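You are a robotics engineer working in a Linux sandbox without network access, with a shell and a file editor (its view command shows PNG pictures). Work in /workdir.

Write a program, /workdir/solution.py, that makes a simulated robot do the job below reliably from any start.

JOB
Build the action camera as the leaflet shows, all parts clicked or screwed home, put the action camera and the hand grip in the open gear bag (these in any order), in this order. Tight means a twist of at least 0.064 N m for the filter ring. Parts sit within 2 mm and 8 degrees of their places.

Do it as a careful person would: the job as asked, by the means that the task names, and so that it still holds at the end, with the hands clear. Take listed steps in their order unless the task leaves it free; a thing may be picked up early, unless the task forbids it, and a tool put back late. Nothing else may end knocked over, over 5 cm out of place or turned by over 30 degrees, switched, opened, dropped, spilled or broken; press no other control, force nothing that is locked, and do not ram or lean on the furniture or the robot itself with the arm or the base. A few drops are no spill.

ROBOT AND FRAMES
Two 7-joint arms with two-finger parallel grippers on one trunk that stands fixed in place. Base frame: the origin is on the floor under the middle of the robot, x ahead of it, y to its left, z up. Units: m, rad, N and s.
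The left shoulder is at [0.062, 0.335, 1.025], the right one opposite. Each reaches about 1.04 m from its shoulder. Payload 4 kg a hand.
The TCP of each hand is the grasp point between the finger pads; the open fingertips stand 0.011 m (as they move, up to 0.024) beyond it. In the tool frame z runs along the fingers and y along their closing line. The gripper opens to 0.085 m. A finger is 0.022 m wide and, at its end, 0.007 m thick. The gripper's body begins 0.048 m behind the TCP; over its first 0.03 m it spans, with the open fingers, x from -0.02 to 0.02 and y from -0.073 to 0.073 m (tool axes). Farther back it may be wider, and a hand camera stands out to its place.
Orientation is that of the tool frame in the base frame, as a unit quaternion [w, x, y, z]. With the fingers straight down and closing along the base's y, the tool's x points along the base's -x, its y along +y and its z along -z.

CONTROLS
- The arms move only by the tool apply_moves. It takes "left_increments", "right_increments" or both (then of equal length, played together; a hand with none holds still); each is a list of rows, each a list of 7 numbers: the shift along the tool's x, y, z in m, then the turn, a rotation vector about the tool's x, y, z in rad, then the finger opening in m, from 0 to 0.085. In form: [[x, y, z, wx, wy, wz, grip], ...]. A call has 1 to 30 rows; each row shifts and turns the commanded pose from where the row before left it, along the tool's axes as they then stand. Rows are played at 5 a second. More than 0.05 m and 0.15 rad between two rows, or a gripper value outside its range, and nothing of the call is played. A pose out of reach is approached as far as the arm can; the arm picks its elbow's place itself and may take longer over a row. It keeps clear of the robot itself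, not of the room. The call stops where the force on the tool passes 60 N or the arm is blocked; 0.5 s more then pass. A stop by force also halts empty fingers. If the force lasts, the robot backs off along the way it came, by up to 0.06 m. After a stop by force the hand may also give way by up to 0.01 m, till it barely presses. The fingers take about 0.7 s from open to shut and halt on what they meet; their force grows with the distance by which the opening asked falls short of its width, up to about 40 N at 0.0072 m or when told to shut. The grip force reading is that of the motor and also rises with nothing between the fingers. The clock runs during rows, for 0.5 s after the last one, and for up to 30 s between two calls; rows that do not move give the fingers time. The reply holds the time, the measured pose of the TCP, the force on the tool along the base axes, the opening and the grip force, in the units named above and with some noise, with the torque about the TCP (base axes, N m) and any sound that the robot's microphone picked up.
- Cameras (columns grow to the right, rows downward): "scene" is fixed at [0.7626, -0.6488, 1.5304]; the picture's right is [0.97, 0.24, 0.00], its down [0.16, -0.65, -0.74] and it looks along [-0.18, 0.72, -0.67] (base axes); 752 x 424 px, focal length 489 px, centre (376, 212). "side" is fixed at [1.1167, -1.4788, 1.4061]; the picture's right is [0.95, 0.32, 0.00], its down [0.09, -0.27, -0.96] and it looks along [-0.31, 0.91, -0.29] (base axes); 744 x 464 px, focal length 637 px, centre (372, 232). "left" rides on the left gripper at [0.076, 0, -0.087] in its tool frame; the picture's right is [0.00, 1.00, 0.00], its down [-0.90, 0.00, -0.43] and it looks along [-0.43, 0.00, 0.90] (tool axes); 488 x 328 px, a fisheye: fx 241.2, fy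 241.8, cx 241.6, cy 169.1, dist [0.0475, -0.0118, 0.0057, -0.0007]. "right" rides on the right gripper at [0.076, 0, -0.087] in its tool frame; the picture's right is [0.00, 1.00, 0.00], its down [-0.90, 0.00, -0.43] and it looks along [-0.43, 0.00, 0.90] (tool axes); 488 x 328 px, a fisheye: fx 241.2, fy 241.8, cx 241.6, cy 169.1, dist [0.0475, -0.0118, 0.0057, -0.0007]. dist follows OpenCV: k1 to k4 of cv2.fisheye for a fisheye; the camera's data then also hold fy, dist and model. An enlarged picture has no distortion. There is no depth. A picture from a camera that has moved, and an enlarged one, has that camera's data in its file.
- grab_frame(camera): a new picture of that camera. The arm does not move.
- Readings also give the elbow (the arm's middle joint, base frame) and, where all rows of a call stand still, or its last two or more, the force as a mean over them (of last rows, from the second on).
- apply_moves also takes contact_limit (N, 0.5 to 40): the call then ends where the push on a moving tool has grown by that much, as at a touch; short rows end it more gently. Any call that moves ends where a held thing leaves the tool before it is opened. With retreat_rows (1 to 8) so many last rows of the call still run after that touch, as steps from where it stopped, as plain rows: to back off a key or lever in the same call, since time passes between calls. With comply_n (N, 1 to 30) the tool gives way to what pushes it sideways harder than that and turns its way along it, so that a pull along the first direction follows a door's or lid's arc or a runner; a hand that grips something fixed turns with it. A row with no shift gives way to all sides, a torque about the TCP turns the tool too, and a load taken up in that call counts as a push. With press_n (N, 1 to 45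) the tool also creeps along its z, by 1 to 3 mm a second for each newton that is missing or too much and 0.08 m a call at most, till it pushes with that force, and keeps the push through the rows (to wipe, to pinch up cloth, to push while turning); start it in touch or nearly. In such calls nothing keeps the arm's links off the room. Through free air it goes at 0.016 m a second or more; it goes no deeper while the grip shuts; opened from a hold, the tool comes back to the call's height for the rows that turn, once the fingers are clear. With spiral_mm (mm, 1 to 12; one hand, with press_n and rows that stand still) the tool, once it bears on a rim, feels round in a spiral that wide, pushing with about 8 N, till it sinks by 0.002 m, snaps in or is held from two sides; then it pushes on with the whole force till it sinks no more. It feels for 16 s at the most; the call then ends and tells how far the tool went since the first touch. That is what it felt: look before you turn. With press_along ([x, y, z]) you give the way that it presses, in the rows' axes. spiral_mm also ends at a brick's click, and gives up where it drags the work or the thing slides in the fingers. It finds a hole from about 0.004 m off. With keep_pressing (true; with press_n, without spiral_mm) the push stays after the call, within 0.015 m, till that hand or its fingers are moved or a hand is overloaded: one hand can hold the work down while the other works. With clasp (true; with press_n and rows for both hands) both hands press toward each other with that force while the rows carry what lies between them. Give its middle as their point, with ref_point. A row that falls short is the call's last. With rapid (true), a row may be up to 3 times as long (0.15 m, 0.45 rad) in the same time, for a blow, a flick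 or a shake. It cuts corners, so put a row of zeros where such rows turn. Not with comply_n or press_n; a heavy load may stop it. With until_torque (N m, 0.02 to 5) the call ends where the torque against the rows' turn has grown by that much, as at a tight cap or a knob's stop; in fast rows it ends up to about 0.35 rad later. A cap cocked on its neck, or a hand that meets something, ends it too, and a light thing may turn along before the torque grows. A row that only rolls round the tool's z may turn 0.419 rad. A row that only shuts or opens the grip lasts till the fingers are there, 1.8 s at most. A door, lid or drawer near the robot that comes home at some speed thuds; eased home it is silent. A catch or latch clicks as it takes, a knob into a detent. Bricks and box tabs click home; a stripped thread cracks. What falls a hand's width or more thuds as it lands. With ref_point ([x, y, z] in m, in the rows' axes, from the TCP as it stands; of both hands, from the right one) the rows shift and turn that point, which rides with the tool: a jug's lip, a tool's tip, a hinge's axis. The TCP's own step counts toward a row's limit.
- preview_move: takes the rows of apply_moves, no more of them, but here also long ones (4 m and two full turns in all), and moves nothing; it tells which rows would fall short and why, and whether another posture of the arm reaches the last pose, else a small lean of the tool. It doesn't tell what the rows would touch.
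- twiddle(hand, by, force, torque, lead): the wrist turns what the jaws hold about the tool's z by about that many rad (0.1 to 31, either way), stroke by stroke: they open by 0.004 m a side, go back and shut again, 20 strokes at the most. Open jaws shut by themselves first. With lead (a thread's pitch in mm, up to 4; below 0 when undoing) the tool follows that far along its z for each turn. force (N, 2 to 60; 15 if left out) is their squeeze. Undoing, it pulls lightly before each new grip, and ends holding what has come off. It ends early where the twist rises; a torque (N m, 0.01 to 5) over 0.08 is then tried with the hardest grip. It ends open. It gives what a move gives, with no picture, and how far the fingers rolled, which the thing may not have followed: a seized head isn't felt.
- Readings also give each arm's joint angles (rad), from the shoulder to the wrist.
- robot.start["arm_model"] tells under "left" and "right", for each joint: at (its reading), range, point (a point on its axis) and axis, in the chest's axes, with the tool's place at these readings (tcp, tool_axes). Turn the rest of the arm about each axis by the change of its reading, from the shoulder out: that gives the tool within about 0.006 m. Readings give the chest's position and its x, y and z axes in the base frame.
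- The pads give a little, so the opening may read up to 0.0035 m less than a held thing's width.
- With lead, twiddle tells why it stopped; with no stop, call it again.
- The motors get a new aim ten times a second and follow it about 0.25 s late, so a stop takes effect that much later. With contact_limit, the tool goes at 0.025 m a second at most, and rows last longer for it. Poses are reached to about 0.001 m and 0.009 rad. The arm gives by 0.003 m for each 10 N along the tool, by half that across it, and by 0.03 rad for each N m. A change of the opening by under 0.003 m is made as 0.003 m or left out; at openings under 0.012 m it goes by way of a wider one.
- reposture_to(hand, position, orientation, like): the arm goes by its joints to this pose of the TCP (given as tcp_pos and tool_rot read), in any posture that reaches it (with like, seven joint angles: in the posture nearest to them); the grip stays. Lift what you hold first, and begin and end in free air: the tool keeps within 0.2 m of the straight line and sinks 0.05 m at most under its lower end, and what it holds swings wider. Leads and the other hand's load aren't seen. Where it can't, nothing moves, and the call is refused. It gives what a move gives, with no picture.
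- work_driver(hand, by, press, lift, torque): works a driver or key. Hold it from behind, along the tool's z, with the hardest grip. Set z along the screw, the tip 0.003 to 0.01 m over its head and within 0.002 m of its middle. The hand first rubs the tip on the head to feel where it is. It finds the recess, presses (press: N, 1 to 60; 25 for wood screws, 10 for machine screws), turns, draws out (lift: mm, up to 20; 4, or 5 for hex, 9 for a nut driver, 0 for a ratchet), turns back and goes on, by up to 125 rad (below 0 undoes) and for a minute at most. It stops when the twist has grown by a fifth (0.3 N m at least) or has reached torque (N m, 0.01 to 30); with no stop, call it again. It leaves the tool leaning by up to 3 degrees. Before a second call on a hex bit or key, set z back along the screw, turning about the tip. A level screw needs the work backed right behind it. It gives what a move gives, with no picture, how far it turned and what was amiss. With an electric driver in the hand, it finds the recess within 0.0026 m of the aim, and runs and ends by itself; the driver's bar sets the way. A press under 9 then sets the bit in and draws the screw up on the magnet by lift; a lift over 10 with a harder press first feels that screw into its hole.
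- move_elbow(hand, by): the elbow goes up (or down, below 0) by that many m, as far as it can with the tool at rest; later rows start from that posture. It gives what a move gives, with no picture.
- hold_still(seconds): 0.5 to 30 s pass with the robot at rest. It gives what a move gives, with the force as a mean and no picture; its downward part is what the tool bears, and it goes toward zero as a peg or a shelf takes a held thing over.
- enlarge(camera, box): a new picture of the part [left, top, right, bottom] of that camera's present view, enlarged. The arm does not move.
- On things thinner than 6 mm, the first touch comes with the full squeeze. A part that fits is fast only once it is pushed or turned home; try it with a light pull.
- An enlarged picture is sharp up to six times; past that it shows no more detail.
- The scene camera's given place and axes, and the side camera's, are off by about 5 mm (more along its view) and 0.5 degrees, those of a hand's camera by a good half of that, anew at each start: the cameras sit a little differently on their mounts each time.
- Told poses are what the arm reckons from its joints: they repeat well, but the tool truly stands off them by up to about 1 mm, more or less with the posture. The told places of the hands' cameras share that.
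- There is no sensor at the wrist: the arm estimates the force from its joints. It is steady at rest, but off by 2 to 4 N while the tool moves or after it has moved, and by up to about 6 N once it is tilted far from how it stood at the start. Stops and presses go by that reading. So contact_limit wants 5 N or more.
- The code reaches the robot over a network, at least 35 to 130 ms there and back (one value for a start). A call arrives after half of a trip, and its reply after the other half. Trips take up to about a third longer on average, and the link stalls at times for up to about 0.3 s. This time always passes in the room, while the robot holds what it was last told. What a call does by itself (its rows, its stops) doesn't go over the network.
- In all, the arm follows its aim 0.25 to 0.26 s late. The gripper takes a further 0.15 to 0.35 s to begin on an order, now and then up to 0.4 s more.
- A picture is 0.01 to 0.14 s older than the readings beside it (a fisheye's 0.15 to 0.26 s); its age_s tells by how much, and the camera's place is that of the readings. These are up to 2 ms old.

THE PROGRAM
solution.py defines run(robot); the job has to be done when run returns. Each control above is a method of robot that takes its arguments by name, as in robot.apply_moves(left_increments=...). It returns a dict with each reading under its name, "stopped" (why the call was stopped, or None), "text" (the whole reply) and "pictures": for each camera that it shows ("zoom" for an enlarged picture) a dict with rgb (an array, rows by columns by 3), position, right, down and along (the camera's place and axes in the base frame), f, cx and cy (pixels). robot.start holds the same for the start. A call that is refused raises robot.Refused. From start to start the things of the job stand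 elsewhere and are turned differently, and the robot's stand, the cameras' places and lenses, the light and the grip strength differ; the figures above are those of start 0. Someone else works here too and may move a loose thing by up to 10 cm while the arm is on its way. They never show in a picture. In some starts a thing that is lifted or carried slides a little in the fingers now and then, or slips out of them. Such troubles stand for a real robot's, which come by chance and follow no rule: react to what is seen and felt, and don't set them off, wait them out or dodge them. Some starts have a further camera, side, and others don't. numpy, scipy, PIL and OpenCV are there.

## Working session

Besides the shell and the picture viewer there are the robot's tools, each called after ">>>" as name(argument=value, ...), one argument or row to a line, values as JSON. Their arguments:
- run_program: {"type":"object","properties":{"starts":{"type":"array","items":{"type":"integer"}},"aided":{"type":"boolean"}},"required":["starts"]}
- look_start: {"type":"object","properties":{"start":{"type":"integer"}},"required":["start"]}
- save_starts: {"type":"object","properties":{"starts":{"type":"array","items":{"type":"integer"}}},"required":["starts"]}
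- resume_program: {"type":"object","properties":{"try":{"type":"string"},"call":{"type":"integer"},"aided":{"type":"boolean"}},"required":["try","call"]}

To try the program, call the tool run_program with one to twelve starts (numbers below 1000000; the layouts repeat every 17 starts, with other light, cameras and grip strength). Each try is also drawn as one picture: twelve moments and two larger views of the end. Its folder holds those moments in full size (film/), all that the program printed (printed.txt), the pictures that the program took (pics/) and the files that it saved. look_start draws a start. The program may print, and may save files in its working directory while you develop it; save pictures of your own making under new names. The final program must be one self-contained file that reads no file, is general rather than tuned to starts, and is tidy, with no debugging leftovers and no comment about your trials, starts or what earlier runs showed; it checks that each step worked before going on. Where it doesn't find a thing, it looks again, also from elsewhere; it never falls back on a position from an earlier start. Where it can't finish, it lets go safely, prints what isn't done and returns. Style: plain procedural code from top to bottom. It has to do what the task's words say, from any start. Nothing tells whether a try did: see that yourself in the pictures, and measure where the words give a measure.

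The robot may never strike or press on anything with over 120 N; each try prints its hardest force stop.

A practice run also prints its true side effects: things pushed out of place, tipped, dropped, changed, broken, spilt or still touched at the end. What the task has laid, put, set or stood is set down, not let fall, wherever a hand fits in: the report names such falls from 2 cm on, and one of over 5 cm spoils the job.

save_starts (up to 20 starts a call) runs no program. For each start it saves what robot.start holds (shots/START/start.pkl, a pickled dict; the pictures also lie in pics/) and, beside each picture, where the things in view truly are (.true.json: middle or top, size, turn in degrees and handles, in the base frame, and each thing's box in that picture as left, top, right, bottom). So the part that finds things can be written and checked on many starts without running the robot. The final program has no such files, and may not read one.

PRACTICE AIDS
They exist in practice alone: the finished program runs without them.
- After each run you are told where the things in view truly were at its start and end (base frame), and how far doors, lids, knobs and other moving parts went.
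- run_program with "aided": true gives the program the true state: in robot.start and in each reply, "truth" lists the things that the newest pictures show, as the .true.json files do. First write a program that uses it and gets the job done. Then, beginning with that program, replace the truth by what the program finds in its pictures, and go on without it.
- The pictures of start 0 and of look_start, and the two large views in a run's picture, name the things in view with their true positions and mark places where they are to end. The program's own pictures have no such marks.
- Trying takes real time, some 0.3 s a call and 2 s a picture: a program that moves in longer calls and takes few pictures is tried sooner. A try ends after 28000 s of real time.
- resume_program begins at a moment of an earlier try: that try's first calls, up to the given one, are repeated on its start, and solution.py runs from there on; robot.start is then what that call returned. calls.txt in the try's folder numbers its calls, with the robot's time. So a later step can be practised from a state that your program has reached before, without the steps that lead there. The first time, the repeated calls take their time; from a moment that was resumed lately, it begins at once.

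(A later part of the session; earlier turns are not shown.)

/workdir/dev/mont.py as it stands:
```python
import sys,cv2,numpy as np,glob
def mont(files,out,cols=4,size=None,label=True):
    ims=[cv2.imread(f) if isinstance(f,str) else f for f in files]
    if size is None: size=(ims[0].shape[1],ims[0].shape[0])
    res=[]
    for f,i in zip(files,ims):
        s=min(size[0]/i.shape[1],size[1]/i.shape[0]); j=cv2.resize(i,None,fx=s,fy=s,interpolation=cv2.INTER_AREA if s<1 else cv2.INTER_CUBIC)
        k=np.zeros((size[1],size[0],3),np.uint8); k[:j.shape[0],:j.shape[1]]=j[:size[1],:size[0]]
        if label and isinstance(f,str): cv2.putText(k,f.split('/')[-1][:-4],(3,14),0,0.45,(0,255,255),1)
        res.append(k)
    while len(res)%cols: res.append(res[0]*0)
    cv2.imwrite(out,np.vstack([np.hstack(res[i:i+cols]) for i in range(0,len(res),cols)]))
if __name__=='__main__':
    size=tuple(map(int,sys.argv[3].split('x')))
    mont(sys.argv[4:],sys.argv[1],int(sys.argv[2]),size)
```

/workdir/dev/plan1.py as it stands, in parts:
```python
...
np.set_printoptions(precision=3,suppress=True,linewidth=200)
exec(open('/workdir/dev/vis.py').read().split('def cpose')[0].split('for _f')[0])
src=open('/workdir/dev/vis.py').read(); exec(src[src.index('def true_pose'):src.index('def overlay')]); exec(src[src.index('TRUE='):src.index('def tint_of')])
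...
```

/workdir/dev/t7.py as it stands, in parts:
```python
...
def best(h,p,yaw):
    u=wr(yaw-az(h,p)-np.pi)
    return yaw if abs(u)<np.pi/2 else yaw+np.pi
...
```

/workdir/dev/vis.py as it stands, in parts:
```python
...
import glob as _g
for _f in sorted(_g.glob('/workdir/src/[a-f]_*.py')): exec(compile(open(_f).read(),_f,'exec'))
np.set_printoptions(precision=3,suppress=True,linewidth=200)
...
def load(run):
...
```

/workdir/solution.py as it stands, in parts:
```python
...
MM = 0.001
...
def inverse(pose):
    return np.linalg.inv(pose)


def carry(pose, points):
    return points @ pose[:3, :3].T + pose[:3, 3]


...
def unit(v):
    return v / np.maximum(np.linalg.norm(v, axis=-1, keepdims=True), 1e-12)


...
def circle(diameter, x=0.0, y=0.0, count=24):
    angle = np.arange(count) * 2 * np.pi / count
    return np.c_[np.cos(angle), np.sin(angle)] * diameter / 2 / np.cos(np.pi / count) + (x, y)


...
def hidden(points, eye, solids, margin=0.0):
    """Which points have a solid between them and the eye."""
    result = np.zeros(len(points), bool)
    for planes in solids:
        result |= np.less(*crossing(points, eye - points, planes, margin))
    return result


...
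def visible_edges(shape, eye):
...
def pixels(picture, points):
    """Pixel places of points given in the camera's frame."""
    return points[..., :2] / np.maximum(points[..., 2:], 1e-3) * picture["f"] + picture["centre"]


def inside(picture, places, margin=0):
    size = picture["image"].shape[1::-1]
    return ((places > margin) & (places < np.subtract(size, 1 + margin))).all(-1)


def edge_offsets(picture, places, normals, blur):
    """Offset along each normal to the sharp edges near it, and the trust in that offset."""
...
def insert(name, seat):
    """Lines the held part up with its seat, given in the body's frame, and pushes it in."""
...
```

View /workdir/runs/016_start38/film.png

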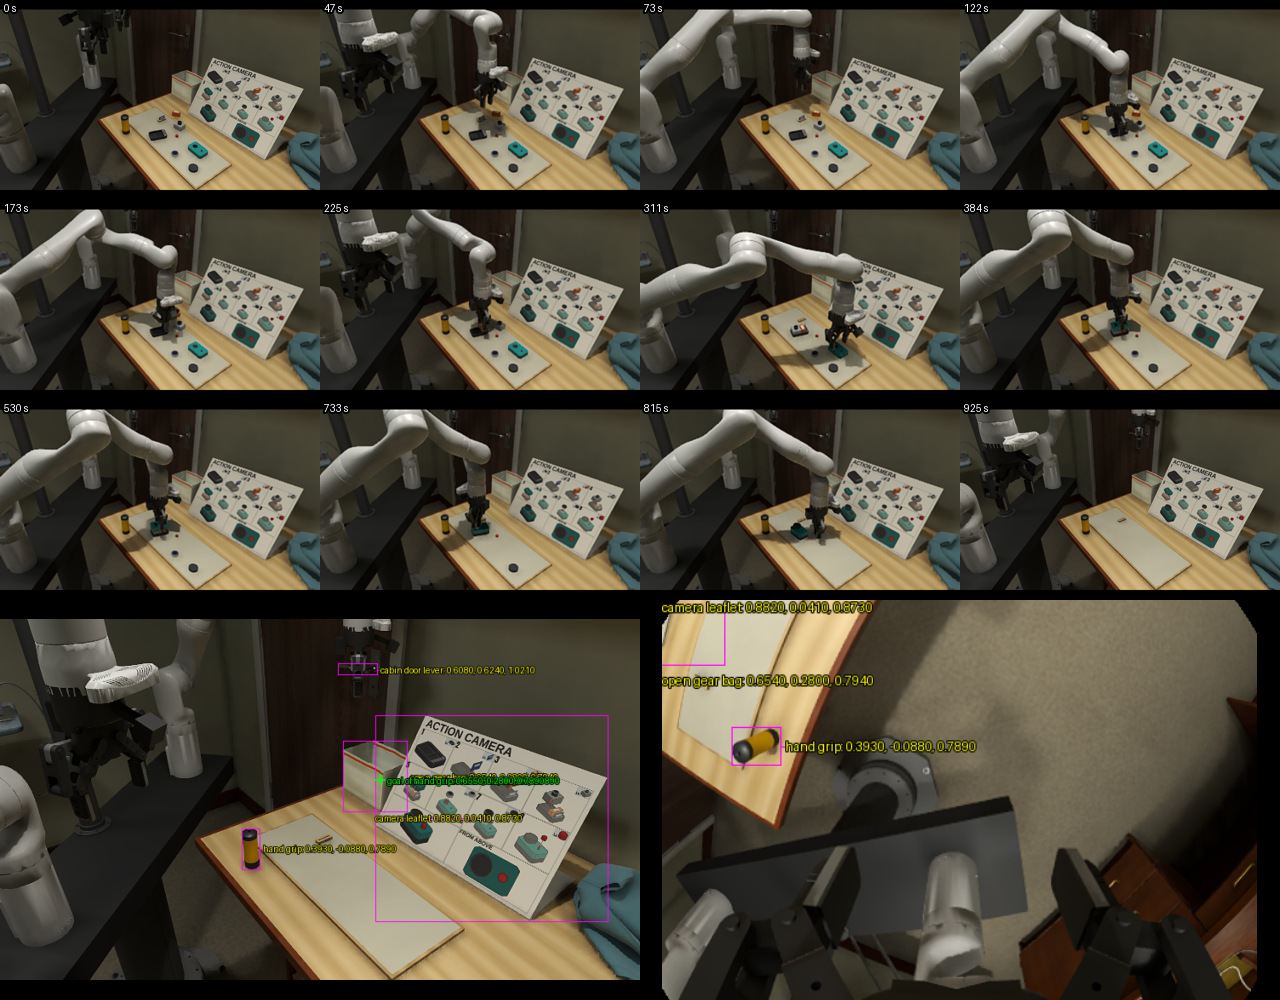

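```bash
cd /workdir; grep -v "joints allow" runs/016_start38/log.txt | grep -v creep | cut -c1-200 | awk -F'[][]' '$2>=336' | head -230
```

```text
[336] locate body =  <543.8,-75.0,748.7 y27.9 t0.1> true [0.544, -0.075, 0.756] 28.0 0 [0.63] 0.5s
[336] > fit front cover
[338]  locate front cover =  <467.6,12.4,749.0 y30.1 t0.0> true [0.468, 0.012, 0.76] 30.0 0 [0.75] 0.5s
[338]  > pick front cover right 0.048 <0.0,0.0,25.5 y-0.0 t0.0>
[342]   measure front cover pic53 = True <468.4,12.5,748.7 y30.2 t0.1> d=[ 0.82  0.13 -0.25] [0.86] 0.2s
[344]   guard <468.2,12.5,777.1 y30.2 t0.0> F [0.9, -1.3, 1.5] Tz 0.07 w 0.0588 
[352]  > insert front cover <0.0,-0.0,14.0 y-0.0 t0.0>
[354]   measure_grip pic54 =  d=[-0.73  0.02 -0.14] r=[ 0.01 -0.41  0.02] [0.89, 0.88] 0.2s
[354]   measure body pic54 = True <545.0,-74.8,748.7 y27.9 t0.0> d=[ 1.2   0.22 -0.03] [0.69] 0.2s
[356]   guard <545.3,-74.9,808.5 y28.0 t0.5> F [0.2, -1.1, 1.2] Tz 0.13 w 0.048 h 34.86
[359]   measure_grip pic55 =  d=[ 0.03 -0.03 -0.04] r=[ 0.01  0.22 -0.01] [0.79, 0.79] 0.2s
[359]   measure body pic55 = True <545.1,-74.6,748.7 y28.0 t0.0> d=[0.09 0.15 0.01] [0.7] 0.0s
[366]   guard STOP <546.5,-74.0,801.5 y28.0 t0.1> F [0.9, -0.9, 3.2] Tz 0.09 w 0.048 h 27.90
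[372]   measure_grip pic56 =  d=[-0.01 -0.01  0.01] r=[ 0.03 -0.02  0.  ] [0.8, 0.8] 0.3s
[372]   measure body pic56 = True <545.0,-74.7,748.7 y28.0 t0.0> d=[-0.06 -0.05  0.02] [0.77] 0.0s
[379]   guard STOP <545.1,-75.2,801.8 y28.1 t0.6> F [-0.6, -1.6, 0.1] Tz 0.18 w 0.048 h 28.17
[385]   measure_grip pic57 =  d=[ 0.01 -0.01 -0.  ] r=[0.01 0.   0.02] [0.79, 0.79] 0.2s
[385]   measure body pic57 = True <545.2,-74.6,748.7 y28.0 t0.0> d=[ 0.24  0.12 -0.06] [0.76] 0.0s
[392]   guard STOP <547.3,-73.7,801.4 y27.7 t0.1> F [-0.5, 0.5, 1.3] Tz 0.1 w 0.048 h 27.83
[395]   measure_grip pic58 =  d=[-0.    0.01 -0.  ] r=[ 0.01 -0.   -0.01] [0.81, 0.81] 0.3s
[395]   measure body pic58 = True <545.2,-74.6,748.7 y27.9 t0.0> d=[-0.09 -0.05  0.06] [0.65] 0.1s
[402]   guard STOP <545.8,-74.5,801.5 y27.7 t0.5> F [0.2, -0.6, 3.1] Tz 0.08 w 0.048 h 27.88
[408]   measure_grip pic59 =  d=[-0.01 -0.02  0.04] r=[ 0.02 -0.04  0.01] [0.81, 0.81] 0.2s
[408]   measure body pic59 = True <545.0,-74.6,748.8 y28.0 t0.0> d=[-0.11  0.03  0.06] [0.74] 0.0s
[415]   guard STOP <546.0,-74.6,801.6 y28.0 t0.5> F [1.3, -0.8, 1.4] Tz 0.03 w 0.048 h 27.88
[423]   measure_grip pic60 =  d=[-0.01 -0.    0.01] r=[ 0.02 -0.   -0.01] [0.81, 0.81] 0.2s
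[423]   measure body pic60 = True <545.0,-74.4,748.7 y27.9 t0.0> d=[-0.08  0.21 -0.09] [0.61] 0.0s
[430]   guard STOP <545.8,-73.4,801.2 y28.1 t0.4> F [1.1, -2.1, 2.8] Tz 0.07 w 0.048 h 27.56
[433]   measure_grip pic61 =  d=[ 0.01  0.01 -0.04] r=[-0.    0.03  0.  ] [0.81, 0.81] 0.3s
[433]   measure body pic61 = True <545.2,-73.9,748.5 y28.0 t0.0> d=[ 0.22  0.44 -0.2 ] [0.69] 0.0s
[440]   guard STOP <546.1,-73.3,801.2 y28.1 t0.2> F [0.8, -0.9, 1.3] Tz 0.12 w 0.048 h 27.80
[445]   measure_grip pic62 =  d=[-0.01 -0.01  0.03] r=[ 0.   -0.03  0.01] [0.8, 0.8] 0.3s
[445]   measure body pic62 = True <544.4,-73.9,748.7 y28.1 t0.1> d=[-0.74  0.04  0.16] [0.69] 0.1s
[447]   guard STOP <544.7,-73.8,788.9 y28.0 t0.5> F [0.6, -1.1, 2.6] Tz 0.1 w 0.048 h 15.30
[448]   press 10 <544.8,-73.5,788.6 y28.0 t0.7> F [0.0, -2.2, 10.4] Tz 0.1 w 0.048 h 15.00
[449]   TEXT ['heard: snap']
[449]   press 18 <545.0,-73.4,787.6 y28.0 t0.7> F [-3.7, -3.1, 14.8] Tz 0.1 w 0.048 h 14.00
[456]  measure body pic63 = True <544.4,-73.3,748.5 y27.9 t0.1> d=[-0.06  0.55 -0.16] [0.8] 0.2s
[456]  sits front cover = <0.0,-0.1,14.1 y0.1 t0.1>  [0.85, 0.85, 0.85, 0.66, 0.18, 0.12] 0.1s
[456] > fit filter ring
[458]  locate filter ring =  <627.3,-201.5,748.8 y-3.7 t0.0> true [0.626, -0.201, 0.754] -45.0 0 [0.77] 0.5s
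[458]  > pick filter ring right 0.029 <0.0,0.0,27.4 y30.0 t0.0>
[460]   measure filter ring pic65 = True <626.9,-201.6,748.8 y-3.6 t0.0> d=[-0.4  -0.16 -0.01] [0.77] 0.2s
[462]   guard <626.3,-200.9,779.1 y26.2 t0.3> F [-0.5, -1.6, 0.5] Tz 0.06 w 0.04 
[470]  > insert filter ring <-15.5,0.0,31.5 y-30.0 t0.0>
[472]   measure_grip pic66 =  d=[-0.75  0.    0.09] r=[-0.01 -0.31  0.01] [0.95, 0.96] 0.2s
[472]   measure body pic66 = True <544.9,-73.8,748.8 y27.8 t0.0> d=[ 0.52 -0.48  0.31] [0.83] 0.2s
[474]   guard <531.4,-80.9,822.1 y27.8 t0.2> F [1.9, -0.6, 2.1] Tz 0.19 w 0.028 h 45.48
[476]   measure_grip pic67 =  d=[ 0.03  0.02 -0.01] r=[-0.02 -0.08  0.02] [0.91, 0.91] 0.2s
[476]   measure body pic67 = True <544.7,-73.4,749.0 y28.0 t0.0> d=[-0.18  0.41  0.15] [0.76] 0.0s
[483]   guard STOP <531.0,-80.9,814.5 y28.0 t0.5> F [-0.3, 0.6, -0.2] Tz 0.12 w 0.028 h 37.74
[484]   press 10 <531.2,-80.7,811.0 y28.0 t0.5> F [0.0, -0.7, 9.9] Tz 0.14 w 0.028 h 34.24
[484]  > screw_ring <-15.5,0.0,31.5 y-30.0 t0.0> -0.999
[485]   press 15 <532.1,-80.1,810.5 y-57.9 t0.8> F [-4.2, -4.3, 15.1] Tz 0.13 w 0.028 h 33.74
[486]   measure body pic68 = True <546.7,-73.1,748.7 y27.7 t0.2> d=[ 0.04  0.04 -0.3 ] [0.72] 0.0s
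[486]   body_turn pic68 1.500 = 0.005  [0.72] 0.3s
[487]   press 15 <532.8,-79.9,810.4 y-102.9 t1.1> F [-2.1, 0.1, 12.7] Tz 0.11 w 0.028 h 33.95
[488]   measure body pic69 = True <547.7,-72.6,748.4 y26.8 t0.1> d=[-0.05  0.19 -0.23] [0.75] 0.0s
[488]   body_turn pic69 0.792 = 0.016  [0.75] 0.3s
[496]   measure body pic70 = True <544.8,-73.4,748.3 y28.4 t0.1> d=[-2.83 -0.85 -0.16] [0.55] 0.2s
[496]   sits filter ring = <-15.4,0.1,33.9 y-30.0 t0.1>  [0.81, 0.82, 0.82, 0.81, 0.71, 0.23] 0.1s
[497]   guard <530.8,-80.7,812.7 y154.6 t0.3> F [-0.7, 0.5, 0.8] Tz 0.1 w 0.04 
[503]   press 15 <531.4,-79.7,809.7 y154.6 t0.2> F [-1.7, -2.4, 14.7] Tz 0.01 w 0.0288 h 33.60
[504]   press 15 <532.4,-79.1,809.4 y68.9 t0.3> F [-3.2, -2.0, 14.0] Tz 0.02 w 0.0288 h 33.30
[505]   measure body pic71 = True <546.5,-72.1,748.3 y27.6 t0.2> d=[ 0.03 -0.16  0.03] [0.77] 0.0s
[505]   body_turn pic71 1.500 = 0.014  [0.77] 0.2s
[506]   press 15 <532.9,-78.7,809.1 y-17.2 t0.1> F [-1.9, 0.8, 14.6] Tz 0.0 w 0.0288 h 32.99
[507]   measure body pic72 = True <547.3,-71.6,748.2 y27.6 t0.1> d=[ 0.06  0.12 -0.09] [0.78] 0.0s
[507]   body_turn pic72 1.500 = 0.001  [0.78] 0.2s
[508]   press 15 <533.4,-78.5,808.5 y-102.8 t0.5> F [0.2, 0.9, 12.7] Tz 0.08 w 0.0288 h 32.50
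[509]   measure body pic73 = True <547.8,-71.9,748.6 y27.2 t0.1> d=[ 0.12 -0.08  0.35] [0.73] 0.0s
[509]   body_turn pic73 1.499 = 0.007  [0.73] 0.2s
[519]   measure body pic74 = True <545.3,-73.7,748.7 y26.7 t0.1> d=[-2.55 -1.79  0.1 ] [0.56] 0.2s
[519]   sits filter ring = <-15.4,0.1,33.1 y-30.0 t0.0>  [0.81, 0.82, 0.82, 0.81, 0.22, 0.25] 0.1s
[520]   guard <531.1,-80.3,813.0 y154.1 t0.4> F [-1.0, -2.2, 2.5] Tz 0.08 w 0.0396 
[523]   press 15 <531.1,-80.0,809.2 y154.0 t0.4> F [-2.7, -2.1, 15.2] Tz 0.05 w 0.0284 h 32.71
[524]   press 15 <531.9,-79.3,808.9 y68.4 t0.6> F [1.1, -0.8, 11.8] Tz 0.14 w 0.028 h 32.41
[525]   measure body pic75 = True <546.5,-72.7,748.3 y26.0 t0.1> d=[ 0.33  0.01 -0.39] [0.75] 0.0s
[525]   body_turn pic75 1.500 = 0.013  [0.75] 0.3s
[526]   press 15 <532.6,-79.6,808.2 y-17.4 t0.6> F [-1.4, -2.2, 16.2] Tz 0.06 w 0.028 h 32.13
[527]   measure body pic76 = True <546.8,-72.5,748.3 y26.1 t0.0> d=[0.02 0.1  0.08] [0.77] 0.0s
[527]   body_turn pic76 1.500 = -0.003  [0.77] 0.2s
[528]   press 15 <532.8,-79.4,807.9 y-103.5 t0.8> F [-3.0, -2.6, 14.8] Tz 0.04 w 0.028 h 31.76
[529]   measure body pic77 = True <547.4,-72.3,748.3 y25.4 t0.1> d=[0.03 0.02 0.  ] [0.73] 0.0s
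[529]   body_turn pic77 1.500 = 0.012  [0.73] 0.4s
[538]   measure body pic78 = True <547.0,-72.3,748.5 y25.7 t0.1> d=[-0.33  0.03  0.14] [0.57] 0.3s
[538]   sits filter ring = <-15.4,0.1,32.4 y-30.0 t0.1>  [0.81, 0.8, 0.8, 0.7, 0.22, 0.26] 0.1s
[539]   guard <533.0,-78.4,811.5 y154.5 t0.3> F [0.3, 0.5, 2.6] Tz 0.13 w 0.04 
[542]   press 15 <532.7,-78.4,808.8 y154.5 t0.5> F [-2.5, -3.0, 15.6] Tz 0.05 w 0.0288 h 32.48
[543]   press 15 <533.8,-78.2,808.7 y68.6 t0.6> F [-2.9, -1.2, 13.9] Tz 0.07 w 0.0288 h 32.38
[544]   measure body pic79 = True <548.4,-71.6,748.2 y25.2 t0.1> d=[ 0.25 -0.06 -0.27] [0.77] 0.0s
[544]   body_turn pic79 1.500 = 0.009  [0.77] 0.2s
[545]   press 15 <534.3,-78.3,808.3 y-17.4 t0.6> F [-2.2, -0.3, 13.8] Tz -0.08 w 0.0288 h 32.28
[546]   measure body pic80 = True <549.0,-71.3,748.3 y25.3 t0.1> d=[0.02 0.07 0.1 ] [0.76] 0.0s
[546]   body_turn pic80 1.500 = -0.002  [0.76] 0.4s
[547]   press 15 <534.7,-78.1,807.9 y-103.2 t0.8> F [0.0, -0.8, 15.7] Tz -0.01 w 0.0288 h 31.81
[548]   measure body pic81 = True <549.6,-71.7,748.3 y24.7 t0.1> d=[-0.05  0.04 -0.02] [0.73] 0.0s
[548]   body_turn pic81 1.500 = 0.010  [0.73] 0.3s
[557]   measure body pic82 = True <546.8,-72.0,748.4 y25.2 t0.1> d=[-2.81 -0.37  0.1 ] [0.58] 0.3s
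[557]   sits filter ring = <-15.4,0.1,31.7 y-30.1 t0.1>  [0.8, 0.8, 0.78, 0.19, 0.23, 0.28] 0.1s
[558]   guard <532.1,-77.7,810.7 y154.6 t0.4> F [-1.2, -1.2, 1.7] Tz 0.11 w 0.0396 
[566]   press 15 <533.5,-77.6,808.1 y154.6 t0.4> F [-5.6, -3.6, 15.8] Tz 0.08 w 0.0288 h 31.89
[567]   press 15 <533.9,-76.9,807.6 y68.6 t0.2> F [-1.9, -1.4, 13.6] Tz 0.12 w 0.0288 h 31.38
[568]   measure body pic83 = True <548.4,-70.7,748.2 y24.1 t0.1> d=[ 0.19 -0.01 -0.15] [0.76] 0.0s
[568]   body_turn pic83 1.500 = 0.018  [0.76] 0.4s
[569]   press 15 <534.4,-76.7,806.3 y-17.4 t0.2> F [-1.3, -1.6, 16.7] Tz 0.0 w 0.028 h 30.26
[570]   measure body pic84 = True <549.1,-70.4,748.3 y24.2 t0.1> d=[-0.2   0.06  0.06] [0.77] 0.0s
[570]   body_turn pic84 1.500 = -0.000  [0.77] 0.3s
[571]   TRUTH moved action camera [0.548, -0.07, 0.756] -> [0.546, -0.087, 0.756] -42.0 0
[571]   TRUTH moved memory card [0.575, -0.058, 0.765] -> [0.568, -0.107, 0.765] 137.0 6
[571]   TRUTH moved camera battery [0.561, -0.065, 0.765] -> [0.556, -0.097, 0.765] 137.0 0
[571]   TRUTH moved front cover [0.548, -0.07, 0.774] -> [0.546, -0.087, 0.774] -42.0 0
[571]   press 15 <534.9,-76.7,805.1 y-102.8 t0.1> F [-1.3, -3.5, 15.8] Tz 0.33 w 0.028 h 28.99
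[572]   measure body pic85 = True <546.4,-87.6,748.5 y-41.7 t0.2> d=[ 0.01 -0.09  0.2 ] [0.62] 0.0s
[572]   body_turn pic85 1.497 = 1.149  [0.62] 0.3s
[581]   measure body pic86 = True <544.2,-88.4,749.0 y-42.4 t0.0> d=[-2.26 -0.83  0.44] [0.59] 0.3s
[581]   sits filter ring = <-15.3,0.2,31.1 y-30.1 t0.3>  [0.78, 0.78, 0.76, 0.18, 0.18, 0.23] 0.1s
[582]  measure body pic87 = True <544.2,-88.6,748.7 y-42.5 t0.2> d=[ 0.02 -0.12 -0.23] [0.78] 0.3s
[582]  sits filter ring = <-15.4,0.1,31.2 y-30.1 t0.2>  [0.76, 0.75, 0.73, 0.18, 0.18, 0.26] 0.1s
[582] > fit lens cap
[584]  locate lens cap =  <701.2,-262.3,749.1 y-6.4 t0.0> true [0.7, -0.262, 0.754] -9.0 0 [0.87] 0.6s
[584]  > pick lens cap right 0.035 <0.0,0.0,26.2 y-0.0 t0.0>
[586]   measure lens cap pic89 = True <700.9,-262.2,748.2 y-6.3 t0.0> d=[-0.28  0.14 -0.9 ] [0.82] 0.2s
[588]   guard <701.0,-262.6,776.6 y-6.0 t0.0> F [2.0, -0.7, 2.2] Tz 0.02 w 0.0472 
[591]  > insert lens cap <-15.5,0.0,35.0 y60.0 t0.0>
[593]   measure_grip pic90 =  d=[-0.98  0.02 -0.45] r=[-0.02 -0.    0.  ] [0.83, 0.83] 0.3s
[593]   measure body pic90 = True <545.2,-88.9,748.9 y-42.6 t0.0> d=[ 0.96 -0.35  0.15] [0.85] 0.4s
[595]   guard <535.1,-77.7,822.0 y17.5 t0.3> F [0.3, 0.6, 1.0] Tz 0.16 w 0.0356 h 46.87
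[600]   measure_grip pic91 =  d=[ 0.19 -0.05 -0.18] r=[-0.03  0.26 -0.  ] [0.82, 0.82] 0.3s
[600]   measure body pic91 = True <544.6,-88.8,748.4 y-42.7 t0.1> d=[-0.57  0.08 -0.51] [0.76] 0.1s
[607]   guard STOP <534.3,-77.7,810.7 y17.4 t0.3> F [0.6, 0.2, 2.0] Tz 0.14 w 0.0356 h 36.27
[608]   press 10 <534.7,-77.3,810.3 y17.4 t0.0> F [-1.4, 0.3, 10.6] Tz 0.13 w 0.0356 h 35.87
[609]   TEXT ['heard: snap']
[609]   press 18 <534.8,-77.0,809.3 y17.4 t0.0> F [-4.2, -2.2, 20.0] Tz 0.13 w 0.0356 h 34.87
[615]  measure body pic92 = True <545.8,-88.1,748.2 y-43.5 t0.1> d=[ 1.2   0.69 -0.17] [0.78] 0.3s
[615]  sits lens cap = <-15.4,0.1,35.1 y60.0 t0.1>  [0.84, 0.84, 0.27, 0.27, 0.25, 0.22] 0.1s
[615] > fit shutter cap
[617]  locate shutter cap =  <625.8,-90.1,749.0 y-6.0 t0.0> true [0.624, -0.09, 0.753] 178.0 0 [0.96] 0.5s
[617]  > pick shutter cap right 0.014 <0.0,0.0,27.0 y30.0 t0.0>
[619]   measure shutter cap pic94 = True <625.7,-90.3,748.7 y-6.1 t0.0> d=[-0.14 -0.15 -0.25] [0.87] 0.2s
[621]   guard <626.0,-90.2,779.4 y23.8 t0.4> F [-1.8, -1.5, 1.1] Tz 0.02 w 0.0252 
[629]  > insert shutter cap <20.0,0.0,31.0 y-30.0 t0.0>
[631]   measure_grip pic95 =  d=[-0.76 -0.09 -0.07] r=[-0.01  0.23  0.  ] [0.87, 0.81] 0.2s
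[631]   measure body pic95 = True <545.8,-88.4,748.2 y-42.7 t0.1> d=[ 0.03 -0.3  -0.03] [0.76] 0.2s
[633]   guard <561.0,-102.3,816.6 y-42.8 t0.5> F [1.8, -1.4, 2.3] Tz 0.13 w 0.0136 h 40.81
[640]   measure_grip pic96 =  d=[ 0.1  -0.08 -0.22] r=[-0.01 -0.08  0.  ] [0.68, 0.69] 0.2s
[640]   measure body pic96 = True <545.5,-88.3,748.1 y-43.0 t0.2> d=[-0.29  0.17 -0.06] [0.67] 0.0s
[647]   guard STOP <560.3,-102.6,809.2 y-42.8 t0.4> F [1.1, -2.3, 1.7] Tz 0.02 w 0.0136 h 33.65
[648]   press 10 <560.9,-102.1,808.8 y-42.9 t0.4> F [-0.7, -3.4, 9.6] Tz -0.03 w 0.0136 h 33.24
[649]   TEXT ['heard: snap']
[649]   press 18 <561.4,-101.9,807.7 y-42.9 t0.2> F [-5.1, -5.2, 18.4] Tz -0.04 w 0.0136 h 32.14
[655]  measure body pic97 = True <545.5,-88.2,748.0 y-43.0 t0.3> d=[-0.06  0.03 -0.08] [0.69] 0.2s
[655]  sits shutter cap = <20.3,0.0,32.1 y-30.0 t0.1>  [0.85, 0.86, 0.86, 0.31, 0.3, 0.25] 0.1s
[655] > pack body
[657]  locate_bag =  <656.5,280.5,740.0 y134.6 t0.0>[0.654, 0.28, 0.794]  0.6s
[659]  locate body =  <545.5,-87.9,748.6 y-43.6 t0.0> true [0.544, -0.088, 0.756] -43.0 0 [0.81] 0.5s
[659]  > pick body left 0.048 <0.0,0.0,43.5 y-0.0 t0.0>
[663]   measure body pic100 = True <543.9,-87.0,747.0 y-42.9 t0.2> d=[-1.61  0.9  -1.57] [0.69] 0.2s
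[665]   guard <544.2,-86.7,792.4 y-42.9 t0.3> F [0.2, 0.7, 1.0] Tz -0.16 w 0.0592 
[673]   TRUTH moved memory card [0.566, -0.108, 0.765] -> [0.566, -0.108, 0.781] 137.0 6
[673]   TRUTH moved camera battery [0.555, -0.097, 0.765] -> [0.554, -0.097, 0.781] 136.0 0
[673]   TRUTH moved lens module [0.533, -0.077, 0.771] -> [0.533, -0.077, 0.787] -43.0 0
[673]   TRUTH moved front cover [0.545, -0.087, 0.774] -> [0.544, -0.087, 0.79] -43.0 0
[673]   TRUTH moved filter ring [0.533, -0.077, 0.786] -> [0.533, -0.077, 0.802] -116.0 0
[673]   TRUTH moved lens cap [0.533, -0.077, 0.789] -> [0.533, -0.077, 0.805] 15.0 0
[673]   TRUTH moved shutter cap [0.559, -0.101, 0.785] -> [0.559, -0.101, 0.801] 111.0 0
[674]  TRUTH moved memory card [0.566, -0.108, 0.781] -> [0.558, 0.182, 0.81] -136.0 6
[674]  TRUTH moved camera battery [0.554, -0.097, 0.781] -> [0.547, 0.171, 0.81] -137.0 0
[674]  TRUTH moved lens module [0.533, -0.077, 0.787] -> [0.525, 0.151, 0.816] 45.0 0
[674]  TRUTH moved front cover [0.544, -0.087, 0.79] -> [0.536, 0.161, 0.819] 45.0 0
[674]  TRUTH moved filter ring [0.533, -0.077, 0.802] -> [0.525, 0.151, 0.831] -29.0 0
[674]  TRUTH moved lens cap [0.533, -0.077, 0.805] -> [0.525, 0.151, 0.834] 102.0 0
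[674]  TRUTH moved shutter cap [0.559, -0.101, 0.801] -> [0.551, 0.175, 0.83] -162.0 0
[674]  > set_down <656.5,280.5,743.0 y44.6 t0.0> 0.140
[675]   TRUTH moved memory card [0.558, 0.182, 0.81] -> [0.679, 0.302, 0.9] -136.0 6
[675]   TRUTH moved camera battery [0.547, 0.171, 0.81] -> [0.668, 0.291, 0.9] -137.0 0
[675]   TRUTH moved lens module [0.525, 0.151, 0.816] -> [0.647, 0.271, 0.906] 45.0 0
[675]   TRUTH moved front cover [0.536, 0.161, 0.819] -> [0.658, 0.281, 0.91] 45.0 0
[675]   TRUTH moved filter ring [0.525, 0.151, 0.831] -> [0.647, 0.271, 0.921] -29.0 0
[675]   TRUTH moved lens cap [0.525, 0.151, 0.834] -> [0.647, 0.271, 0.924] 102.0 0
[675]   TRUTH moved shutter cap [0.551, 0.175, 0.83] -> [0.672, 0.295, 0.921] -162.0 0
[676]   measure_grip pic101 =  d=[ 0.15 -0.   -1.4 ] r=[-0.12  0.14  0.08] [0.65, 0.67] 0.3s
[682]   TRUTH moved memory card [0.679, 0.302, 0.896] -> [0.679, 0.302, 0.761] -136.0 6
[682]   TRUTH moved camera battery [0.668, 0.29, 0.896] -> [0.667, 0.291, 0.761] -136.0 0
[682]   TRUTH moved lens module [0.646, 0.27, 0.901] -> [0.646, 0.27, 0.767] 45.0 0
[682]   TRUTH moved front cover [0.658, 0.281, 0.905] -> [0.657, 0.281, 0.77] 45.0 0
[682]   TRUTH moved filter ring [0.646, 0.27, 0.916] -> [0.646, 0.27, 0.781] -29.0 0
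[682]   TRUTH moved lens cap [0.646, 0.27, 0.919] -> [0.646, 0.27, 0.785] 103.0 0
[682]   TRUTH moved shutter cap [0.672, 0.295, 0.916] -> [0.672, 0.295, 0.781] -162.0 0
[682]   guard <657.0,280.8,787.4 y44.8 t0.3> F [0.8, -0.6, -2.1] Tz 0.01 w 0.048 
[683]   guard STOP <657.4,280.6,783.4 y44.8 t0.2> F [0.2, -0.7, -0.1] Tz -0.07 w 0.048 
[686]   measure body pic102 = True <656.9,280.9,739.6 y45.1 t0.0> d=[-0.16  0.54 -0.66] [0.75] 0.3s
[688] > pack hand grip
[689]  MISHAP stopped in row 13 (left hand): the arm was blocked (forearm on something outside); the commanded pose is now the measured one
[689] > recover
[691]  MISHAP stopped in row 2 (left hand): the arm was blocked; the commanded pose is now the measured one
[691] > recover
[693]  MISHAP stopped in row 2 (left hand): the arm was blocked (forearm on something outside); the commanded pose is now the measured one
[693] > recover
[695]  MISHAP stopped in row 2 (left hand): the arm was blocked (forearm on something outside); the commanded pose is now the measured one
[695] > recover
[697]  MISHAP stopped in row 2 (left hand): the arm was blocked; the commanded pose is now the measured one
[697] > recover
[699]  MISHAP stopped in row 2 (left hand): the arm was blocked (forearm on something outside); the commanded pose is now the measured one
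[699] > recover
[701]  MISHAP stopped in row 2 (left hand): the arm was blocked (forearm on something outside); the commanded pose is now the measured one
[701] > recover
[703]  MISHAP stopped in row 2 (left hand): the arm was blocked (forearm on something outside); the commanded pose is now the measured one
```

```bash
cd /workdir; ls -la --time-style=full-iso runs/016_start38 | head -30; ls -la --time-style=full-iso runs/016_start38/pics | awk '{print $7,$9}' | sed -n '4~24p'; ls -ld --time-style=full-iso runs/*| awk '{print $6,$7,$9}'; head -5 runs/016_start38/calls.txt
```

```text
total 14104
drwxr-xr-x  4 agent agent    4096 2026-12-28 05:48:55.271511787 +0000 .
drwxr-xr-x 31 agent agent    4096 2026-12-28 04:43:03.483689258 +0000 ..
-rw-r--r--  1 agent agent   16302 1970-01-01 00:00:00.000000000 +0000 calls.txt
drwxr-xr-x  2 agent agent    4096 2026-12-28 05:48:55.211511790 +0000 film
-rw-r--r--  1 agent agent 1407175 1970-01-01 00:00:00.000000000 +0000 film.png
-rw-r--r--  1 agent agent 3654681 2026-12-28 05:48:13.083513682 +0000 fits.pkl
-rw-r--r--  1 agent agent   43340 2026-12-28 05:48:13.067572383 +0000 log.txt
drwxr-xr-x  2 agent agent   12288 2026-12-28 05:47:19.064336648 +0000 pics
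-rw-r--r--  1 agent agent    1758 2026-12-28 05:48:13.083513682 +0000 printed.txt
-rw-r--r--  1 agent agent   75257 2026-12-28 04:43:03.490312883 +0000 solution.py
-rw-r--r--  1 agent agent  889895 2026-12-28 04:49:16.681751679 +0000 state_117.pkl
-rw-r--r--  1 agent agent  911067 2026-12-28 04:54:03.877072243 +0000 state_155.pkl
-rw-r--r--  1 agent agent  946977 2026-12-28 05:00:22.893784932 +0000 state_201.pkl
-rw-r--r--  1 agent agent  946977 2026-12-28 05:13:09.170943764 +0000 state_336.pkl
-rw-r--r--  1 agent agent  882877 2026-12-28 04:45:49.185051486 +0000 state_42.pkl
-rw-r--r--  1 agent agent  893335 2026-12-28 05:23:43.220501110 +0000 state_456.pkl
-rw-r--r--  1 agent agent  920506 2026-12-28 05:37:35.306425519 +0000 state_582.pkl
-rw-r--r--  1 agent agent  913589 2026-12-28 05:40:11.232294375 +0000 state_615.pkl
-rw-r--r--  1 agent agent  935408 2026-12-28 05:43:02.914115804 +0000 state_655.pkl
-rw-r--r--  1 agent agent  935411 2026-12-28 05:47:26.358506716 +0000 state_688.pkl
00:00:00.000000000 000_left.json
00:00:00.000000000 040_zoom.json
00:00:00.000000000 112_zoom.json
00:00:00.000000000 232_zoom.json
00:00:00.000000000 356_zoom.json
00:00:00.000000000 426_zoom.json
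00:00:00.000000000 532_zoom.json
00:00:00.000000000 595_zoom.json
00:00:00.000000000 666_zoom.json
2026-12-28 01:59:36.004129701 runs/002_start0
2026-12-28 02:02:58.364120613 runs/003_start2
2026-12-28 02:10:49.348099462 runs/004_start4
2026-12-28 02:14:49.992088655 runs/005_start4
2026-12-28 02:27:15.388055180 runs/006_start4
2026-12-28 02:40:00.288020829 runs/007_start4
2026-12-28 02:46:04.956004452 runs/008_start4
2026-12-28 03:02:05.539961313 runs/009_start4
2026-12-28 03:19:03.795915585 runs/010_start4
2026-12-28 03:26:14.475896243 runs/011_start4
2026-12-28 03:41:00.579856449 runs/012_start17
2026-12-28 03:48:10.047837162 runs/013_start18
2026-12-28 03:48:10.633744335 runs/013_start19
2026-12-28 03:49:24.203833832 runs/013_start20
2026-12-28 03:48:43.483835661 runs/013_start21
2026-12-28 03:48:52.527835255 runs/013_start22
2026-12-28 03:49:00.827834882 runs/013_start23
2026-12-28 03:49:15.267834233 runs/013_start24
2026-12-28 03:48:19.147836754 runs/013_start25
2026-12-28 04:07:08.791786023 runs/014_start26
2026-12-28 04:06:59.887786422 runs/014_start27
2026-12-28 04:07:33.435784916 runs/014_start28
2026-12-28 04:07:16.215785689 runs/014_start29
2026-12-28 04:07:37.191784747 runs/014_start30
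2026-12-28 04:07:31.239785014 runs/014_start31
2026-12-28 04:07:24.307785326 runs/014_start32
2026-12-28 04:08:01.755783644 runs/014_start33
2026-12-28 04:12:54.539770495 runs/015_start0
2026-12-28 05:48:55.271511787 runs/016_start38
1 6.6 s apply_moves
2 7.5 s apply_moves
3 13.1 s apply_moves
4 13.2 s enlarge
5 16.5 s apply_moves
```

```bash
cd /workdir; grep -l spiral runs/*/solution.py; cat > dev/see.py <<'EOF'
# usage: see.py run out cols size n[:by] ...   overlays the last fit of each kind on picture n
import sys,pickle,glob,cv2,numpy as np
sys.path.insert(0,'/workdir/dev')
from mont import mont
for _f in sorted(glob.glob('/workdir/src/[a-f]_*.py')): exec(compile(open(_f).read(),_f,'exec'))
def loadrun(run):
    d=glob.glob(f'/workdir/runs/{run}*')[0]
    meta,fits=pickle.load(open(d+'/fits.pkl','rb'))
    files=sorted(glob.glob(d+'/pics/*_zoom.png'),key=lambda f:int(f.split('/')[-1].split('_')[0]))
    return d,meta,fits,files
def picture_of(meta,files,n):
    m=meta[n-1]; rgb=cv2.imread(files[n-1])[...,::-1]
    tint=m['tint'] if m['tint'] is not None else np.float32(1)
    return dict(m,rgb=rgb,image=(cv2.GaussianBlur(rgb.astype(np.float32),(0,0),0.7)/tint).astype(np.float32),blinds=[],free=np.ones(rgb.shape[:2],bool))
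def draw(pic,fits,s=2,gamma=0.6):
    im=np.ascontiguousarray((255*(pic['rgb']/255.)**gamma).astype('uint8')[...,::-1]); im=cv2.resize(im,None,fx=s,fy=s,interpolation=cv2.INTER_CUBIC)
    for f in fits:
        cam=f['tool']@f['mount']; view=inverse(cam)@f['pose']; e=visible_edges(f['shape'],inverse(view)[:3,3])
        e=e[~hidden(carry(f['pose'],e[:,:3]),cam[:3,3],f['blinds'],0.0005)]
        u=pixels(pic,carry(view,e[:,:3])); k=inside(pic,u,0); e=e[k]; u=u[k]
        if not len(u): continue
        n=unit(pixels(pic,carry(view,e[:,:3]+MM*e[:,3:6]))-u)[:,::-1]*(1,-1)
        o,t=edge_offsets(pic,u,n,1.0)
        for q,tt in zip(u,t): cv2.circle(im,tuple(int(v) for v in np.round(((q+.5)*s-.5)*16)),20,(0,255,0) if tt>0.4 else (0,0,255),-1,cv2.LINE_AA,4)
    cv2.putText(im,f"{pic['n']} "+' '.join(f"{f['by']} {f['share']:.2f}" for f in fits),(5,22),0,0.7,(0,255,255),2)
    return im
if __name__=='__main__':
    d,meta,fits,files=loadrun(sys.argv[1]); ims=[]
    for a in sys.argv[4:]:
        n=int(a.rstrip('-')); best={}
        for f in fits:
            if f['n']==n and not a.endswith('-') and (f['by'] not in best or f['share']>best[f['by']]['share']): best[f['by']]=f
        ims.append(draw(picture_of(meta,files,n),list(best.values())))
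    mont(ims,'/tmp/v.png',int(sys.argv[2]),(int(sys.argv[3]),)*2)
EOF
python3 dev/see.py 016 2 760 33- 36- 38 62
```

```text
runs/006_start4/solution.py
```

View /tmp/v.png

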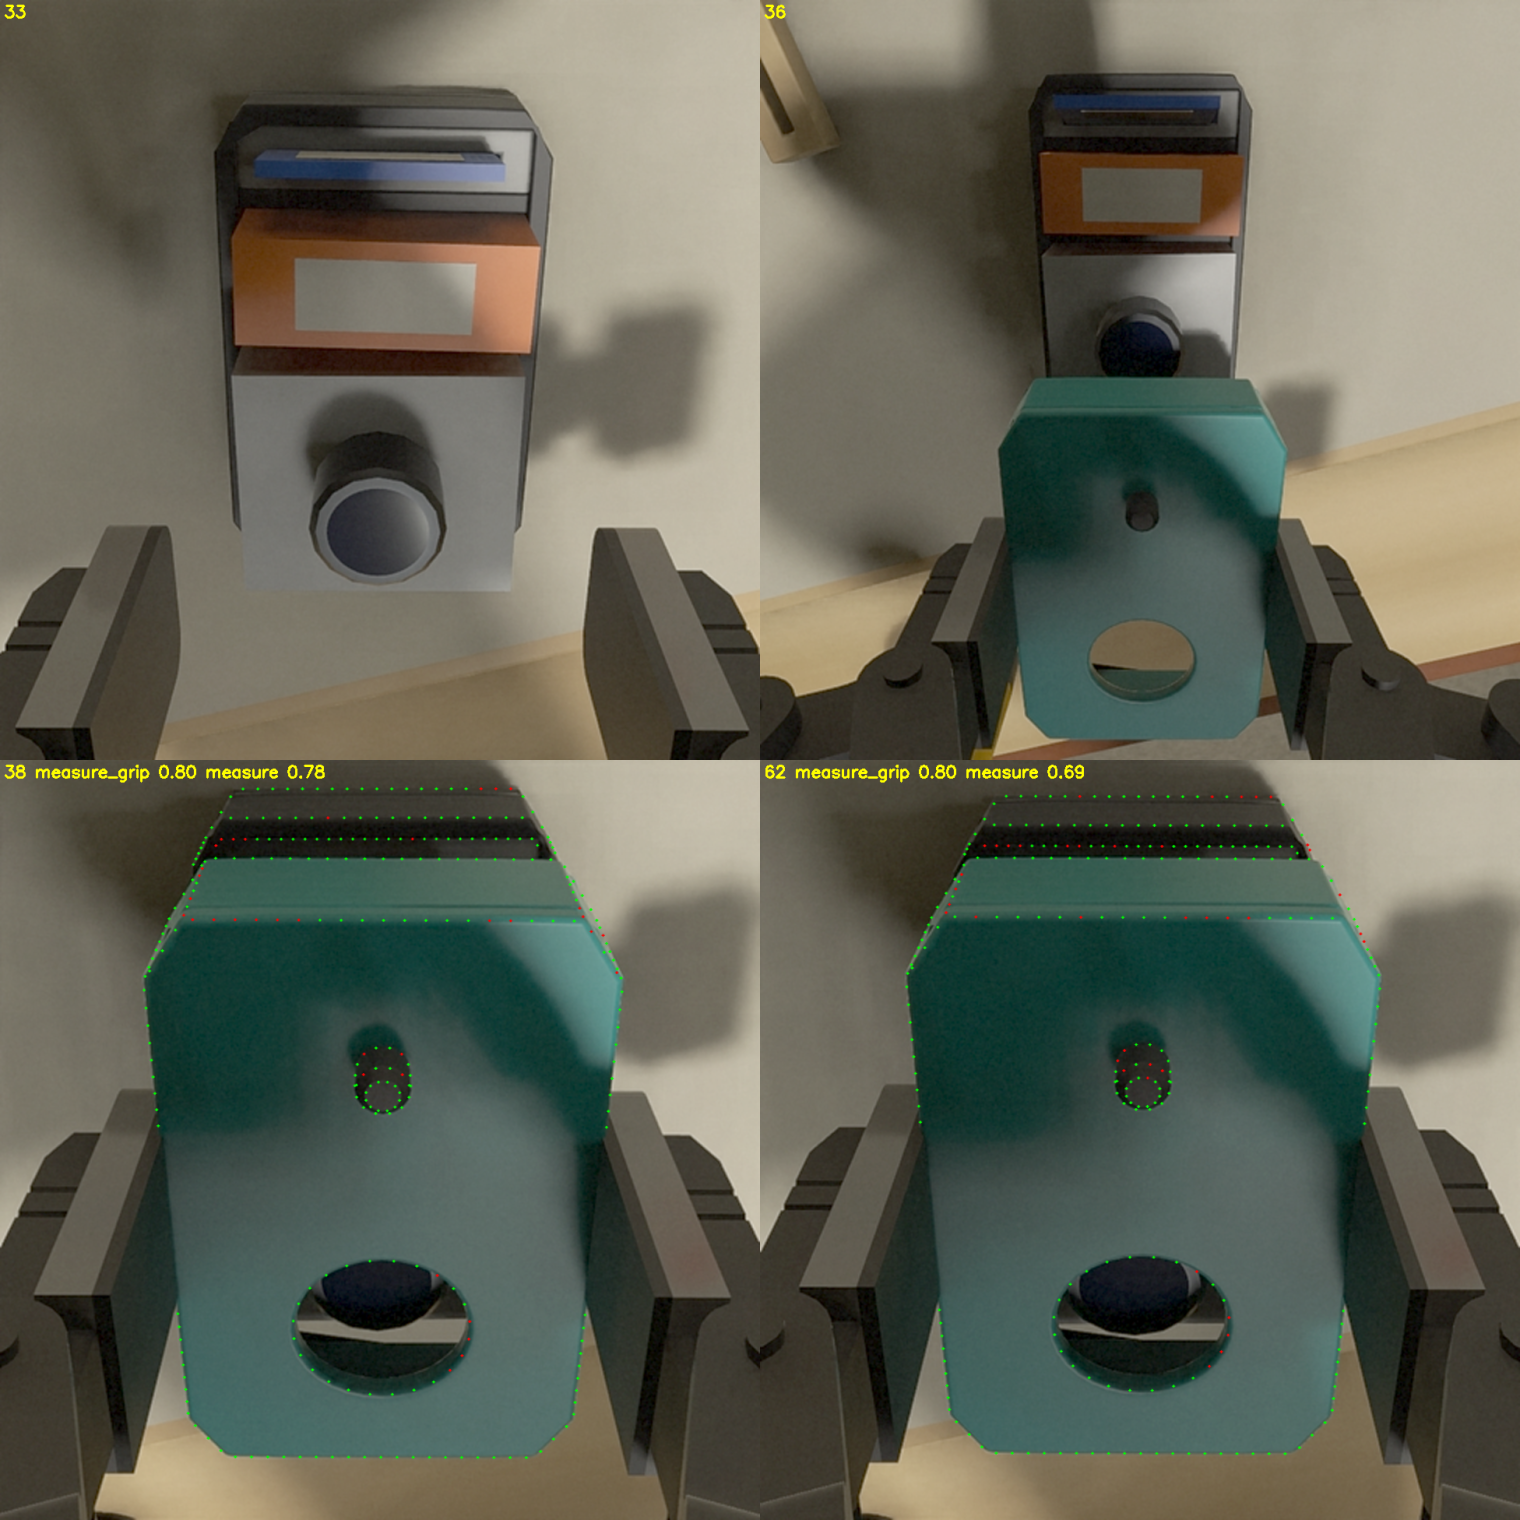

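```bash
cd /workdir; grep -n -B12 -A8 "spiral" runs/006_start4/solution.py | cut -c1-220 | head -90; grep -i -n "spiral\|felt\|sank\|went" runs/00[5-9]*/printed.txt runs/01[01]*/printed.txt | cut -c1-330 | head -20
```

```text
86-        move(robot,h,p,step=0.01)
87-        grip(robot,h,0.0)
88-        rep(h,'gripped '+name)
89-        move(robot,h,p+[0,0,0.06])
90-        q=B+Rz(by)@[bx,0,bz+gz+tip(w)]
91-        go(robot,h,[q[0],q[1],p[2]+0.06],wrap(by+dy,per))
92-        move(robot,h,q+[0,0,0.004],step=0.01)
93-        rep(h,'hover')
94-        zoom(robot,h,pose(h)[0]+[0,0,-0.03],80)
95-        print('   base of part at',(pose(h)[0][2]-gz-tip(w)-0.749)*1000)
96-        move(robot,h,q-[0,0,0.03],step=0.002,contact_limit=6)
97-        rep(h,'touch'); print('   base of part at',(pose(h)[0][2]-gz-tip(w)-0.749)*1000)
98:        still(robot,h,2,press_n=10,spiral_mm=3)
99:        rep(h,'spiral'); print('   base of part at',(pose(h)[0][2]-gz-tip(w)-0.749)*1000)
100-        for f in (15,25,35):
101-            r=still(robot,h,8,press_n=f)
102-            rep(h,'press %d'%f); print('   base of part at',(pose(h)[0][2]-gz-tip(w)-0.749)*1000)
103-        zoom(robot,h,pose(h)[0]+[0,0,-0.03],80)
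104-        note(robot.apply_moves(**{h+'_increments':[[0,0,-0.004,0,0,0,G[h]]]*3}))
105-        rep(h,'relax')
106-        grip(robot,h,w+0.008)
107-        rep(h,'open')
runs/006_start4/printed.txt:7:spiral: p=[567.8 -84.2 790.3] yaw=-66.2 F=[-2.3, -2.3, 10.4] T=[0.07, 0.04, -0.12] w=0.0019 t=36.9 ['the right tool went since the first touch: [0.0003, 0.004, 0.0]']
runs/006_start4/printed.txt:28:spiral: p=[559.8 -89.3 789. ] yaw=-155.8 F=[1.0, 5.6, 8.3] T=[-0.25, 0.15, 0.01] w=0.0403 t=77.4 ['the right tool went since the first touch: [0.0031, -0.0005, -0.0001]']
runs/006_start4/printed.txt:49:spiral: p=[532.8 -99.  793.8] yaw=-155.9 F=[-2.4, -4.8, 12.3] T=[-0.13, 0.19, 0.01] w=0.0407 t=116.2 ['the right tool went since the first touch: [-0.0026, 0.0033, -0.0021]']
runs/006_start4/printed.txt:70:spiral: p=[550.8 -90.6 790.2] yaw=22.8 F=[-2.4, 4.1, 8.6] T=[-0.26, 0.05, 0.01] w=0.0479 t=167.1 ['the right tool went since the first touch: [0.0023, 0.0009, 0.0]']
```

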